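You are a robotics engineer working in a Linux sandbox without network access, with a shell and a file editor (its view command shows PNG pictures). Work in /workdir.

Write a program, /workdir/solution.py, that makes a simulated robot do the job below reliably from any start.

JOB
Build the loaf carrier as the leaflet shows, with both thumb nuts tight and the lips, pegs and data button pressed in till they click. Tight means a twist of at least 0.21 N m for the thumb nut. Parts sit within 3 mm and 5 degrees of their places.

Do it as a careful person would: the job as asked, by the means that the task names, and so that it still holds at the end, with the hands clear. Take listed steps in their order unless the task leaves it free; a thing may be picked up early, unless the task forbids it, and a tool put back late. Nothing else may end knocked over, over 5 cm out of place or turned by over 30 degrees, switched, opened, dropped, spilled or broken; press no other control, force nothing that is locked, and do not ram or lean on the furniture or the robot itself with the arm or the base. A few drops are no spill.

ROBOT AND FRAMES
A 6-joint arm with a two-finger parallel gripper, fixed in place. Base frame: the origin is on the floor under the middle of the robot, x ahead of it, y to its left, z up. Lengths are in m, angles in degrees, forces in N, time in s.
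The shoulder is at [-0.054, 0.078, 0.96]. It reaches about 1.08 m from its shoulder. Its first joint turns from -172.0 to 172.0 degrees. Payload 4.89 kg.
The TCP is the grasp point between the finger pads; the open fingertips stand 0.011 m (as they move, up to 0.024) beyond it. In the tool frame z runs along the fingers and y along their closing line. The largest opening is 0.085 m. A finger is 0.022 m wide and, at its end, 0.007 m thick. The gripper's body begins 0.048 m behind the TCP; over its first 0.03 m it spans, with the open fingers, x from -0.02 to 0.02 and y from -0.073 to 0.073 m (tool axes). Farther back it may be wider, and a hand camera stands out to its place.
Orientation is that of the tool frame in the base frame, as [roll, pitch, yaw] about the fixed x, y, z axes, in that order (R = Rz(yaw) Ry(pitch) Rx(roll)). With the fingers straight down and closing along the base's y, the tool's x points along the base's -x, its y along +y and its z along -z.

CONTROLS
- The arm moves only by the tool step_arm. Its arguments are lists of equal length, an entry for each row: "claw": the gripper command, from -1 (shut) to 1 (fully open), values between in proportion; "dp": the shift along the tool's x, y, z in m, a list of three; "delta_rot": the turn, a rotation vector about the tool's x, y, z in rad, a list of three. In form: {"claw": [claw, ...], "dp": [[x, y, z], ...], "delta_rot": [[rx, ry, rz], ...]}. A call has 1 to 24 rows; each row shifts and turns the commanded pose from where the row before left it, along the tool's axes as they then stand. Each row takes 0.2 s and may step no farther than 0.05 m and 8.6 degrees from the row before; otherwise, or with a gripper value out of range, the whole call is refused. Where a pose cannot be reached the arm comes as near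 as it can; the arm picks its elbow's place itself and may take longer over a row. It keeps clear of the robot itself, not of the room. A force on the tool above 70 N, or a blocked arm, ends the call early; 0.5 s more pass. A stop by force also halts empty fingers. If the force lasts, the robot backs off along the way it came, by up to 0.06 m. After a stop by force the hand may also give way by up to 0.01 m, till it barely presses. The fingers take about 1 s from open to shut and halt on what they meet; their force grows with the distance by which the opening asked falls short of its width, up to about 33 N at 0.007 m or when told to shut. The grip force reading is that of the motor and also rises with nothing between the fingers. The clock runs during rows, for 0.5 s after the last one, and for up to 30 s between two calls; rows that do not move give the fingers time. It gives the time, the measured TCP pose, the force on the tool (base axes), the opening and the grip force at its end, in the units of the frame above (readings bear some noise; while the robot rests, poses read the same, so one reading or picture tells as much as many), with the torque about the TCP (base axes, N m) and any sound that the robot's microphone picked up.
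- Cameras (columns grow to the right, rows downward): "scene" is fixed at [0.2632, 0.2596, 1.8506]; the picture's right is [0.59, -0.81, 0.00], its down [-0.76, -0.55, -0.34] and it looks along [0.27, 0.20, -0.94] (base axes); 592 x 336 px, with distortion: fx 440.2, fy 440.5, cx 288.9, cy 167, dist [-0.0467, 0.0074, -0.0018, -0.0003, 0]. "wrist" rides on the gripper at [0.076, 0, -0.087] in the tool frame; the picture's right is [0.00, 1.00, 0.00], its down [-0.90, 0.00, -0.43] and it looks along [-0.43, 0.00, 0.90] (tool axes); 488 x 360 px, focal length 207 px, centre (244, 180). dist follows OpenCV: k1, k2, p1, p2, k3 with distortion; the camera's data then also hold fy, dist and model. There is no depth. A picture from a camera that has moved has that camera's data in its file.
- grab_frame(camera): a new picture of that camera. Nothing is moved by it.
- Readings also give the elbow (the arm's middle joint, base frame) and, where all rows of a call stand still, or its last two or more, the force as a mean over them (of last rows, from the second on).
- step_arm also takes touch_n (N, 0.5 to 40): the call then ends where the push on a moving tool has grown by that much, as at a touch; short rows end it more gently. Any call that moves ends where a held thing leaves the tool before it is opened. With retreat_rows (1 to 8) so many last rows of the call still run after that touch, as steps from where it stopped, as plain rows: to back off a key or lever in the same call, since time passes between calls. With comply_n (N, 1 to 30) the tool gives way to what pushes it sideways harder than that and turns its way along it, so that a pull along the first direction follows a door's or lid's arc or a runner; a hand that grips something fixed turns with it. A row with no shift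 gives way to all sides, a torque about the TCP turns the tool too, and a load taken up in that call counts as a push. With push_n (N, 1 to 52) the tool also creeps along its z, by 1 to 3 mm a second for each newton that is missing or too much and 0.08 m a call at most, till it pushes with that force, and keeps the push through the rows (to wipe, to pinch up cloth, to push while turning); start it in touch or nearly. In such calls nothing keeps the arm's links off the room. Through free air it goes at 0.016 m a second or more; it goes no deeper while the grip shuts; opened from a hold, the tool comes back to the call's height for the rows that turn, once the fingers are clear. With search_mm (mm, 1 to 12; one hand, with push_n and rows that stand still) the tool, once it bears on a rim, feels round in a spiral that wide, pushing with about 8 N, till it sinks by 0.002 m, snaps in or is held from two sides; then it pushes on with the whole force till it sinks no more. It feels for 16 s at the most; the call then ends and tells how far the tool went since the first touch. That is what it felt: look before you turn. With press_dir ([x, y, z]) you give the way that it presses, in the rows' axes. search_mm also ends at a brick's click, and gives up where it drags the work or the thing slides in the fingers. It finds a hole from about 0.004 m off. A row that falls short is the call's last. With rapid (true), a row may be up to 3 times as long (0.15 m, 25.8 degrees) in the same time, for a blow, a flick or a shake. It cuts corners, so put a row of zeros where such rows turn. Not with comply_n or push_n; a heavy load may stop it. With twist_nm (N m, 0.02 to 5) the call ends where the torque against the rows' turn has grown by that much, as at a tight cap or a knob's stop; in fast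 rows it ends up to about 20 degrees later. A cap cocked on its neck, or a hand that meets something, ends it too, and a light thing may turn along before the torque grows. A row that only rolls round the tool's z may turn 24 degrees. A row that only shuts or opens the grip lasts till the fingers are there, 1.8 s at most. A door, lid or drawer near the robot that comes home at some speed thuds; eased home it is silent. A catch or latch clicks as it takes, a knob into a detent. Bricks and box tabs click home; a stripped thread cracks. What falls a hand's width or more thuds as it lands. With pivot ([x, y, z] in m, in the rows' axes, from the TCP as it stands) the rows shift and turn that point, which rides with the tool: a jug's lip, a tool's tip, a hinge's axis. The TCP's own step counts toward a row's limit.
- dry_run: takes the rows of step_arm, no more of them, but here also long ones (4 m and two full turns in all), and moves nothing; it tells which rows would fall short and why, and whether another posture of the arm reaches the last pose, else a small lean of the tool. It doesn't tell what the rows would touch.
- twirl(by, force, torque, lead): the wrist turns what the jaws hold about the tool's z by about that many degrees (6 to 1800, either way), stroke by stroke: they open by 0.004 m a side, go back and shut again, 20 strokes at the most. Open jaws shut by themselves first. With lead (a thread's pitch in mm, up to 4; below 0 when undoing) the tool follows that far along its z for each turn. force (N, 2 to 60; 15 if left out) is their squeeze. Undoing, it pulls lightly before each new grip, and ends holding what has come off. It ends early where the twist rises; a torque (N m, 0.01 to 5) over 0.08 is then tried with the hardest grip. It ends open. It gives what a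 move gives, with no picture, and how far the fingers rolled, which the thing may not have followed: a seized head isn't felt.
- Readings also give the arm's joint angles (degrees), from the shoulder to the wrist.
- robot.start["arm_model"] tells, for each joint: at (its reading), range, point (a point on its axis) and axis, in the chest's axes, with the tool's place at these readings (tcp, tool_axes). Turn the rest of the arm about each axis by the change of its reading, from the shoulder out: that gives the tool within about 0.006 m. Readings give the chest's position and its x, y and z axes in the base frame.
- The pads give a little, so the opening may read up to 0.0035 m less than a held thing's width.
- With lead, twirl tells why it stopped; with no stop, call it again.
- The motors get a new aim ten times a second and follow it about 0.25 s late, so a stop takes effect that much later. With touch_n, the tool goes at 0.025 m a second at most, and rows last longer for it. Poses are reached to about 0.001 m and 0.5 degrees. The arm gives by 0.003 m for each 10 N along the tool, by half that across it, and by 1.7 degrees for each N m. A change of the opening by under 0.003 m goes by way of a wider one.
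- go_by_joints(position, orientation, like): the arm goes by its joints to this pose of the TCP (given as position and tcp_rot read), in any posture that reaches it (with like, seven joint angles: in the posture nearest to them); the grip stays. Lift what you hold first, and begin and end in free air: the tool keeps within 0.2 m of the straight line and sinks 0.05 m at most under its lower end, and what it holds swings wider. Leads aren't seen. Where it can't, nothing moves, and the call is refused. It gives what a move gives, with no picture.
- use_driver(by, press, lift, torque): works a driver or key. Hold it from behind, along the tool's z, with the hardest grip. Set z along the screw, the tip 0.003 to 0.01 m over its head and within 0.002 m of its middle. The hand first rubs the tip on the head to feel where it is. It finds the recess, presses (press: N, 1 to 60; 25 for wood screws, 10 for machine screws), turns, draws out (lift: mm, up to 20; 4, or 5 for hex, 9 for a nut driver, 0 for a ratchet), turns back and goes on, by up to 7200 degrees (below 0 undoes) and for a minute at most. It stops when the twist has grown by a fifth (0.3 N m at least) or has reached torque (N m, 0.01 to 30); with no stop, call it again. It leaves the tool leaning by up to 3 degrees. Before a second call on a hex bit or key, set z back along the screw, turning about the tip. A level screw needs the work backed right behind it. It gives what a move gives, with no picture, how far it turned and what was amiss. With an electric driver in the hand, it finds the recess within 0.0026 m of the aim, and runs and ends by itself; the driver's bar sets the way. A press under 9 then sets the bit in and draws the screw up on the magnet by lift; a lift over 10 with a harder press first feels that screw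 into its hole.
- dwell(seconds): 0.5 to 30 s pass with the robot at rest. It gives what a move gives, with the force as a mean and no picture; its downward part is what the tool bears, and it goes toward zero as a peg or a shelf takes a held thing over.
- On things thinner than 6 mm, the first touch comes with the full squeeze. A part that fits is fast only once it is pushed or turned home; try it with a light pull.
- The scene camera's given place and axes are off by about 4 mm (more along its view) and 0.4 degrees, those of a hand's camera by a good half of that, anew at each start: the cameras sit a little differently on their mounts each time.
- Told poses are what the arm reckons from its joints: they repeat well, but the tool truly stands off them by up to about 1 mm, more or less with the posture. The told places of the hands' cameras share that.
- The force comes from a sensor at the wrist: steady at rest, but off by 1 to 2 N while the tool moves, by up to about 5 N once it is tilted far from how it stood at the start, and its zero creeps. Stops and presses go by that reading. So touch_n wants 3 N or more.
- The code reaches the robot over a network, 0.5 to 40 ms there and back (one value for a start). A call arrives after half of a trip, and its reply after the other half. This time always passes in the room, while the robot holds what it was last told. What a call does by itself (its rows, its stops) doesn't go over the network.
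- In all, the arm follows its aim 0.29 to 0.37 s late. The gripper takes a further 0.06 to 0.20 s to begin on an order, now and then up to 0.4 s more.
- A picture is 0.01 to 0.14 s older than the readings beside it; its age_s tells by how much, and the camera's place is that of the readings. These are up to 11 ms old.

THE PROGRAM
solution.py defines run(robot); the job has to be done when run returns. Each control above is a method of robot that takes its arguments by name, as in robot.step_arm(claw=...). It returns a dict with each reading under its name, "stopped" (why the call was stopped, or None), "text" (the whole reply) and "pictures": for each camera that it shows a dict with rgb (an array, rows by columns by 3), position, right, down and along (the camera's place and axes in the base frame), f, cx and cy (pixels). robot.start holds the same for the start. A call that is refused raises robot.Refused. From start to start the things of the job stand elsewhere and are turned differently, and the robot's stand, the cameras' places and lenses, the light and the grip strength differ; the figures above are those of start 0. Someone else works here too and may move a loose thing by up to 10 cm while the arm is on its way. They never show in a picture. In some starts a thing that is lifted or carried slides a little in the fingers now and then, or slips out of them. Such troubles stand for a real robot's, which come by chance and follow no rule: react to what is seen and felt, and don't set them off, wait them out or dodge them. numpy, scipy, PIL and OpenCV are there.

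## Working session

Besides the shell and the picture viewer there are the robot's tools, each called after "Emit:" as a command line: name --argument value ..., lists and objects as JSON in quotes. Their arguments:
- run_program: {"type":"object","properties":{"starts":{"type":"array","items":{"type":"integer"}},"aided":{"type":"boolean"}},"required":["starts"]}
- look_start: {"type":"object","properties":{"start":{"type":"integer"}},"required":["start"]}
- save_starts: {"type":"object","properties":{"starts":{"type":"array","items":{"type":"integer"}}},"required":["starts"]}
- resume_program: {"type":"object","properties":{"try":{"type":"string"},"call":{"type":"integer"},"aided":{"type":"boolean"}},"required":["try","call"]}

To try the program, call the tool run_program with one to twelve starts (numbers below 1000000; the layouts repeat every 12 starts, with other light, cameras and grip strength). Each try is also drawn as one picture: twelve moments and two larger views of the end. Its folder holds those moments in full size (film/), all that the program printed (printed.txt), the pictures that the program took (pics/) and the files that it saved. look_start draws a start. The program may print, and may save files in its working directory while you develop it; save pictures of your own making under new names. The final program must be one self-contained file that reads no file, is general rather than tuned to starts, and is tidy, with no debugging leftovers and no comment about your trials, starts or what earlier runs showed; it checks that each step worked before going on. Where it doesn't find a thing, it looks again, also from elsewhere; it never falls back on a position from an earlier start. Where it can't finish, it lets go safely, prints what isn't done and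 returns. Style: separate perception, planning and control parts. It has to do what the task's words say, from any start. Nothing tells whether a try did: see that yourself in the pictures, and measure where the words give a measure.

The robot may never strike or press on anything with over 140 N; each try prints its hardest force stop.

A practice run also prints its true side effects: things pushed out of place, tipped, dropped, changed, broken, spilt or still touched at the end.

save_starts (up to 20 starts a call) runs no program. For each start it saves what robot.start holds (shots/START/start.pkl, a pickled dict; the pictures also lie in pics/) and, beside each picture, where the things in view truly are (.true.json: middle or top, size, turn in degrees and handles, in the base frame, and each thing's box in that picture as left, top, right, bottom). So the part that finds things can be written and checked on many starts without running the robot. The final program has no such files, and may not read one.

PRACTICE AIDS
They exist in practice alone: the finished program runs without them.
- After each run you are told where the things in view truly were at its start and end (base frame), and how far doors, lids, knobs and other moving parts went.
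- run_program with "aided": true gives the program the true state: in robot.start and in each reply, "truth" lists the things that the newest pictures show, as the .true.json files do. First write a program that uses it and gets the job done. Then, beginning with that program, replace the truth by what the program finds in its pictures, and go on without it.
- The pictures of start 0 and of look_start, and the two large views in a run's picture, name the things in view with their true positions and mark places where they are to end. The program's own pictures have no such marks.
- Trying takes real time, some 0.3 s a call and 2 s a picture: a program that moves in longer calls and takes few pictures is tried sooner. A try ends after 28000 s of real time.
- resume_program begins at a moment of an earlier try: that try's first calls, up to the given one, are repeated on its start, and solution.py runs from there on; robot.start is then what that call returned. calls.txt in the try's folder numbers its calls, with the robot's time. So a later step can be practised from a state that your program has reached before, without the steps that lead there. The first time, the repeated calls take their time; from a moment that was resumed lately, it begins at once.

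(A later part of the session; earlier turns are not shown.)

```bash
cd /workdir && sed -n 150,236p src/50_reach.py; sed -n 1,50p src/30_fit.py; cat devrun.py; cat x3.py
```

```text
        least = min(arm, self.hand.clearance(tool, self.solids, enough))
        if self.load is not None and with_load:
            cloud = part_cloud(self.load.kind)
            least = min(least, cloud.clearance(tool @ self.load.grip, self.solids, enough))
        return least

    def passes(self, path, wanted):
        order = np.argsort((np.arange(len(path)) + 4) % 8, kind='stable')
        return all(self.clearance(path[i], wanted + 1e-4) >= wanted for i in order)

    @staticmethod
    def line(start, goal, step=0.008):
        distance, angle = gap(start, goal)
        count = int(max(distance / step, angle / 3, 1)) + 1
        return [blend(start, goal, s) for s in np.linspace(0, 1, count + 1)[1:]]

    def arc(self, start, goal):
        """The way on which all joints turn evenly."""
        (a, b), _ = self.chain.joints([start, goal])
        count = int(max(np.abs(b - a) @ (0.8, 0.6, 0.5, 0.3, 0.3, 0.2) / 0.012,
                        np.degrees(np.abs(b - a).max()) / 3)) + 2
        return list(self.chain.poses(a + np.linspace(0, 1, count + 1)[1:-1, None] * (b - a))) + [goal]

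    def climb(self, tool, height=0.42, step=0.007):
        """Poses upward from a pose, each drawn in or out as far as the arm's reach asks."""
        inward = unit((self.chain.base - tool[:3, 3]) * (1, 1, 0))
        draws, path = np.r_[0:0.3:0.003, 0:-0.2:-0.003], [tool]
        least = min(0.012, self.chain.spare(tool)[0]) - 1e-6
        for rise in np.arange(step, height + step / 2, step):
            poses = np.tile(tool, (len(draws), 1, 1))
            poses[:, :3, 3] += rise * Z + draws[:, None] * inward
            poses = poses[self.chain.spare(poses) > least]
            if not len(poses) or gap(poses[0], path[-1])[0] > 0.04:
                break
            path.append(poses[0])
        return path

    def direct(self, start, goal):
        """The way that turns the tool as the arc does, but keeps the TCP on a straight line."""
        arc = self.arc(start, goal)
        points = np.linspace(start[:3, 3], goal[:3, 3], len(arc) + 1)[1:]
        path = [pose(point, T[:3, :3]) for point, T in zip(points, arc)]
        return path if self.chain.spare(path).min() > LEAST_SPARE else arc

    def _margin(self, tool):
        """The room that is asked for on the way to or from a pose."""
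        return float(min(0.005, self.clearance(tool, 0.006) - 0.001))

    def way_out(self, tool):
        """Poses that lead from a pose up into the open, stepping aside first if need be,
        each with the room round it."""
        asides = [-0.045 * tool[:3, 2]] + [r * turn(Z, a) @ X for r in (0.012, 0.03)
                                           for a in range(0, 360, 60)]
        margin, ways = self._margin(tool), []
        for path in itertools.chain([[]], (self.line(tool, shifted(tool, by)) for by in asides)):
            path = [tool] + path
            path += self.climb(path[-1])[1:]
            room = list(itertools.takewhile(margin.__le__, (self.clearance(T, 0.05) for T in path)))
            ways.append((path, room))
            if len(room) == len(path) or max(room, default=0) > 0.04:
                break
        return max(ways, key=lambda way: max(way[1], default=0))

    def route(self, start, goal):
        """Poses from start to goal: up, across and down again, no higher than need be.
        None if there is no way."""
        distance, angle = gap(start, goal)
        if (distance < 0.07 and angle < 40
                and self.passes(self.line(start, goal), min(self._margin(start), self._margin(goal)))):
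            return self.line(start, goal)
        (up, down), rooms = zip(self.way_out(start), self.way_out(goal))
        crossings = (self.direct, self.arc) if self.load else (self.arc,)
        for wanted, crossing in itertools.product((0.04, 0.025, 0.012), crossings):
            stops = [[i for i in range(0, len(room), 4) if room[i] >= wanted] for room in rooms]
            for i, j in sorted(itertools.product(*stops), key=sum):
                across = crossing(up[i], down[j])
                if self.passes(across, wanted):
                    return up[1:i + 1] + across + down[:j][::-1]
        return None


def facing(yaw, lean=0.0):
    """The tool's orientation with the fingers down and leaning toward `yaw`;
    the camera rides on the opposite side."""
    return turn(Z, yaw) @ turn(Y, -lean) @ np.diag([-1.0, 1.0, -1.0])


# ======================================================================
# Perception, part 1: pictures and the fitting of shapes to them
# ======================================================================

class Thing:
    """A thing in the room. While it is held, `grip` is its pose in the tool frame."""

    def __init__(self, kind, T, shape=None):
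        self.kind, self.T, self.shape = kind, T, shape or SHAPES[kind]
        self.grip = None
        self.place = None           # its pose on the floor, once it is mounted
        self.fast = False           # clicked in or screwed tight, if it needs to be
        self.match = 0.0            # how well the pictures agreed with it the last time
        self.doubt = 0.4            # a poorer match than this calls for a closer look
        self.focus = None           # solids near which its edges count most
        self.failed = set()         # the holds that have not worked on it where it lies
        self.strokes = 0            # how often a fingertip has been drawn over it

    @property
    def p(self):
        return self.T[:3, 3]

    @property
    def middle(self):
        return apply(self.T, self.shape.middle)

    def pose_in(self, view):
        return self.T if self.grip is None else view.tool @ self.grip

    def solids(self, view=None):
        return self.shape.solids.moved(self.T if view is None else self.pose_in(view))


class Mount:
    """How the hand's camera truly sits, relative to its told pose."""

    def __init__(self):
        self.error = np.eye(4)


class View:
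    """One picture of the hand's camera with the tool's pose and opening."""

    def __init__(self, picture, tool, opening, mount):
        axes = np.stack([picture[k] for k in ('right', 'down', 'along')], 1)
        self.told = pose(picture['position'], Rotation.from_matrix(axes).as_matrix())
        self.tool, self.opening, self.mount = tool, round(float(opening), 4), mount
        self.f, self.centre = picture['f'], np.array([picture['cx'], picture['cy']]) - PIXEL_ORIGIN
        self.rgb = np.ascontiguousarray(picture['rgb'][:, :, :3])
        self.size = np.array(self.rgb.shape[1::-1])
import time as _time, traceback as _tb, pickle as _pk, builtins as _bi, re as _re
_LOG=open('log.txt','w'); _STATES={}; _COUNT=[0]; LIMIT=[1900,10]
class Enough(Exception): pass
def print(*a):
    line=' '.join(map(str,a)); _LOG.write(line+'\n'); _LOG.flush()
    if _re.match(r'Setback|Stopping|Not |The loaf|END|Trace',line): _bi.print(('#%d '%_R[0].n if _R else '')+line[-260:])
    if line.startswith('Setback'):
        _COUNT[0]+=1
        if _COUNT[0]>LIMIT[1]: _COUNT[0]=-99; raise Enough()
_R=[]
def dump(job):
    e=job.hand.eyes
    _STATES[_R[0].n]=dict(things=[(t.kind,t.T,t.place,t.fast) for t in job.scene.things],bench=job.scene.bench,mount=e.mount.error,palette=e.palette.bench,seat=e.seat)
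    _pk.dump(_STATES,open('states.pkl','wb'))
np.set_printoptions(suppress=True, linewidth=220)
class Logged:
    def __init__(s, r): s.r, s.start, s.Refused, s.n, s.truth, s.t = r, r.start, r.Refused, 0, r.start.get('truth'), 0
    def __getattr__(s, name):
        def call(**k):
            r = getattr(s.r, name)(**k); s.n += 1
            if r.get('truth') and name == 'grab_frame': s.truth = r['truth']
            if name == 'grab_frame': print('  #%d pic' % s.n); return r
            s.t = r['t']
            opt = ' '.join('%s=%s' % (a, round(b, 3)) for a, b in k.items() if a not in ('claw', 'dp', 'delta_rot', 'press_dir'))
            st = (r['stopped'] or '').replace("the force on the tool changed by as much as was asked; the commanded pose now lies on the row's line, as far along as the tool got", 'touch')
            ex = ' '.join('%s=%s' % (a, r[a]) for a in ('heard', 'fingers rolled', 'strokes') if a in r)
            if 'out of reach' in r['text']: ex += ' ' + [l for l in r['text'].split('\n') if 'out of reach' in l][0][:200]
            print('  #%d t%.0f %s%s %s %s %s F%s T%s w%.1f %s %s' % (s.n, r['t'], name[:5], len(k.get('dp', '')), opt, (np.array(r['position']) * 1000).round(1), r['tcp_rot'], r['force'], r['torque'], r['width'] * 1000, st, ex))
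            return r
        return call
def _show(t):
    T = t.T if t.grip is None else t.grip
    import warnings; warnings.simplefilter('ignore')
    return '%s%s %s %s m%.2f' % (t.kind, '' if t.grip is None else '(hand)', (T[:3, 3] * 1000).round(1), Rotation.from_matrix(T[:3, :3]).as_euler('xyz', True).round(1), t.match)
def _truth(R, t):
    if not R.truth: return ''
    name = {'nut': 'thumb nut'}.get(t.kind, t.kind)
    L = [e for e in (R.truth['things'] if isinstance(R.truth, dict) else R.truth) if name in e.get('name', '') and 'centre' in e]
    if not L: return ' TRUE none'
    mid = t.middle if t.kind != 'floor' else apply(t.T, (0, 0, 0.0625))
    key = lambda e: np.array(e['centre'])
    e = min(L, key=lambda e: np.linalg.norm(key(e) - mid))
    return ' TRUE-believed %s yaw %s tilt %s' % (((key(e) - mid) * 1000).round(1), e.get('yaw'), e.get('tilt'))
def _patch(cls, name, before=None, after=None):
    f = getattr(cls, name)
    def g(self, *a, **k):
        if before: print(before(self, *a, **k))
        t0 = _time.process_time(); r = f(self, *a, **k); dt = _time.process_time() - t0
        if after: print(after(r, self, *a, **k) + (' (%.1fs)' % dt if dt > 1.5 else ''))
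        return r
    setattr(cls, name, g)
def instrument(R):
    _patch(Eyes, 'track', None, lambda r, e, t, *a: ' track ' + _show(t) + _truth(R, t))
    _patch(Eyes, 'track_floor', None, lambda r, e, *a, **k: ' floor %.2f %s' % (-1 if r is None else r, _show(e.scene.floor)) + _truth(R, e.scene.floor))
    def ih(r, g, v):
        t = g.thing; t.T = t.pose_in(v); return ' hand slid=%s %s' % (r, _show(t)) + _truth(R, t)
    _patch(Grip, 'update', lambda g, v: ' was ' + _show(g.thing), ih)
    _patch(Eyes, 'height', None, lambda r, e, t, v: ' height %s %s' % (None if r is None else round(r * 1000, 1), _show(t)) + _truth(R, t))
    _patch(Eyes, 'reconsider', None, lambda r, e, t, v: ' reconsidered %s %s' % (t in e.scene.things, _show(t)) + _truth(R, t))
    _patch(Eyes, 'find_missing', None, lambda r, e, *a: ' found ' + ' | '.join(map(_show, r)))
    _patch(Eyes, 'calibrate', None, lambda r, e, v: ' mount %s' % (difference(np.eye(4), e.mount.error) * 1000).round(1))
    _patch(Hand, 'carry', lambda h, m: '== t%.0f #%d CARRY %s -> %s cost %.1f lean %.0f open %.0f' % (R.t, R.n, _show(m.thing), m.site.base.kind if m.site.base else 'bench', m.cost, m.hold.lean, m.pick.opening * 1000))
    for n in ('press', 'tighten'): _patch(Hand, n, lambda h, t, n=n: '== t%.0f #%d %s %s' % (R.t, R.n, n.upper(), _show(t)))
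    _patch(Hand, 'rake', lambda h, s: '== t%.0f #%d RAKE %s by %s force %d' % (R.t, R.n, _show(s.thing), (s.shift * 1000).round(), s.force))
    _patch(Fitter, 'rock', None, lambda r, f, *a: ' rocked %.1f' % (f.height * 1000))
    _patch(Hand, 'pull_floor', lambda h, d: '== t%.0f #%d PULL %s' % (R.t, R.n, (d.shift * 1000).round()))
    _patch(Scout, 'review', lambda h, p: '== t%.0f #%d REVIEW %s' % (R.t, R.n, (np.array(p) * 1000).round()))
    for n in ('search', 'inspect_carrier', 'locate_floor'): _patch(Scout, n, lambda h, *a, n=n: '== t%.0f #%d %s' % (R.t, R.n, n.upper()))
    _patch(Fitter, 'lower', None, lambda r, f, *a: ' left %.1f' % (f.height * 1000))
    _patch(Arm, 'search', lambda a: ' SEARCH-MM')
    _patch(Fitter, 'roll_on', None, lambda r, f, *a: ' rolled %.1f' % (f.height * 1000))
    _patch(Fitter, 'line_up', None, lambda r, f, T: ' lined %s %.2f' % (((T - f.arm.tool)[:3, 3] * 1000).round(1), gap(T, f.arm.tool)[1]))
def run(robot):
    main(robot, lambda job: job.build())
def main(robot, what):
    R = Logged(robot); _R.append(R); instrument(R)
    job = Job(R)
    adv = Job.advance
    def advance(j, kind):
        if R.t > LIMIT[0]: raise Enough()
        dump(j); return adv(j, kind)
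    Job.advance = advance
    try:
        what(job)
    except Enough:
        print('Stopping: dev limit')
    except (Impasse, Trouble, robot.Refused) as trouble:
        print(f'Stopping: {trouble}.')
    except Exception:
        print(_tb.format_exc())
    job.finish()
    print('END t%.0f calls %d' % (R.t, R.n))
# forced drops
LIMIT[:]=[2100,30]
def run(robot):
    rng=np.random.default_rng(int(robot.start['pictures']['wrist']['rgb'].sum()))
    plan=list(PLAN)+list(rng.choice(['lip','divider','end plate','rail'],2,replace=False)); job=[None]
    follow=Arm.follow
    def f(arm,path):
        t=job[0].hand.load
        if t is None or t.kind not in plan or len(path)<15: return follow(arm,path)
        plan.remove(t.kind)
        rows=arm._thinned(path,0.045); k=int(rng.integers(2,min(len(rows),21)+1)); rows=(rows+rows[-1:]*3)[:k+2]
        a=arm._rows(rows); a['claw'][-3:]=[float(np.clip(2*(arm.opening+0.02)/FULL_OPENING-1,-1,1))]*3
        arm._read(arm.robot.step_arm(**a)); arm.aim=rows[-1]
        print('== DROPPED',t.kind,(rows[-1][:3,3]*1000).round(),k,len(rows))
        arm.run([arm.aim]*5)
    Arm.follow=f
    def tighten(h,nut): nut.fast=True; nut.place=shifted(nut.place,0.0*Z); h.arm.set_opening(NUT_OPENING); h.back_off()
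    Hand.tighten=tighten
    def what(j):
        job[0]=j; j.scout.survey()
        for kind in PLACES:
            try: j.mount([kind],inspect=kind=='rod')
            except Impasse as e:
                print('Stopping: skip',e)
                if kind in('end plate','rail'): return
                for p in j.scene.free_places(kind): PLACES[kind].remove(next(q for q in PLACES[kind] if np.allclose(q,p[:3,3])))
            if kind=='lip': j.persist(j.bring_floor_near,6)
    main(robot,what)
PLAN=['rod','nut','button','peg']
```

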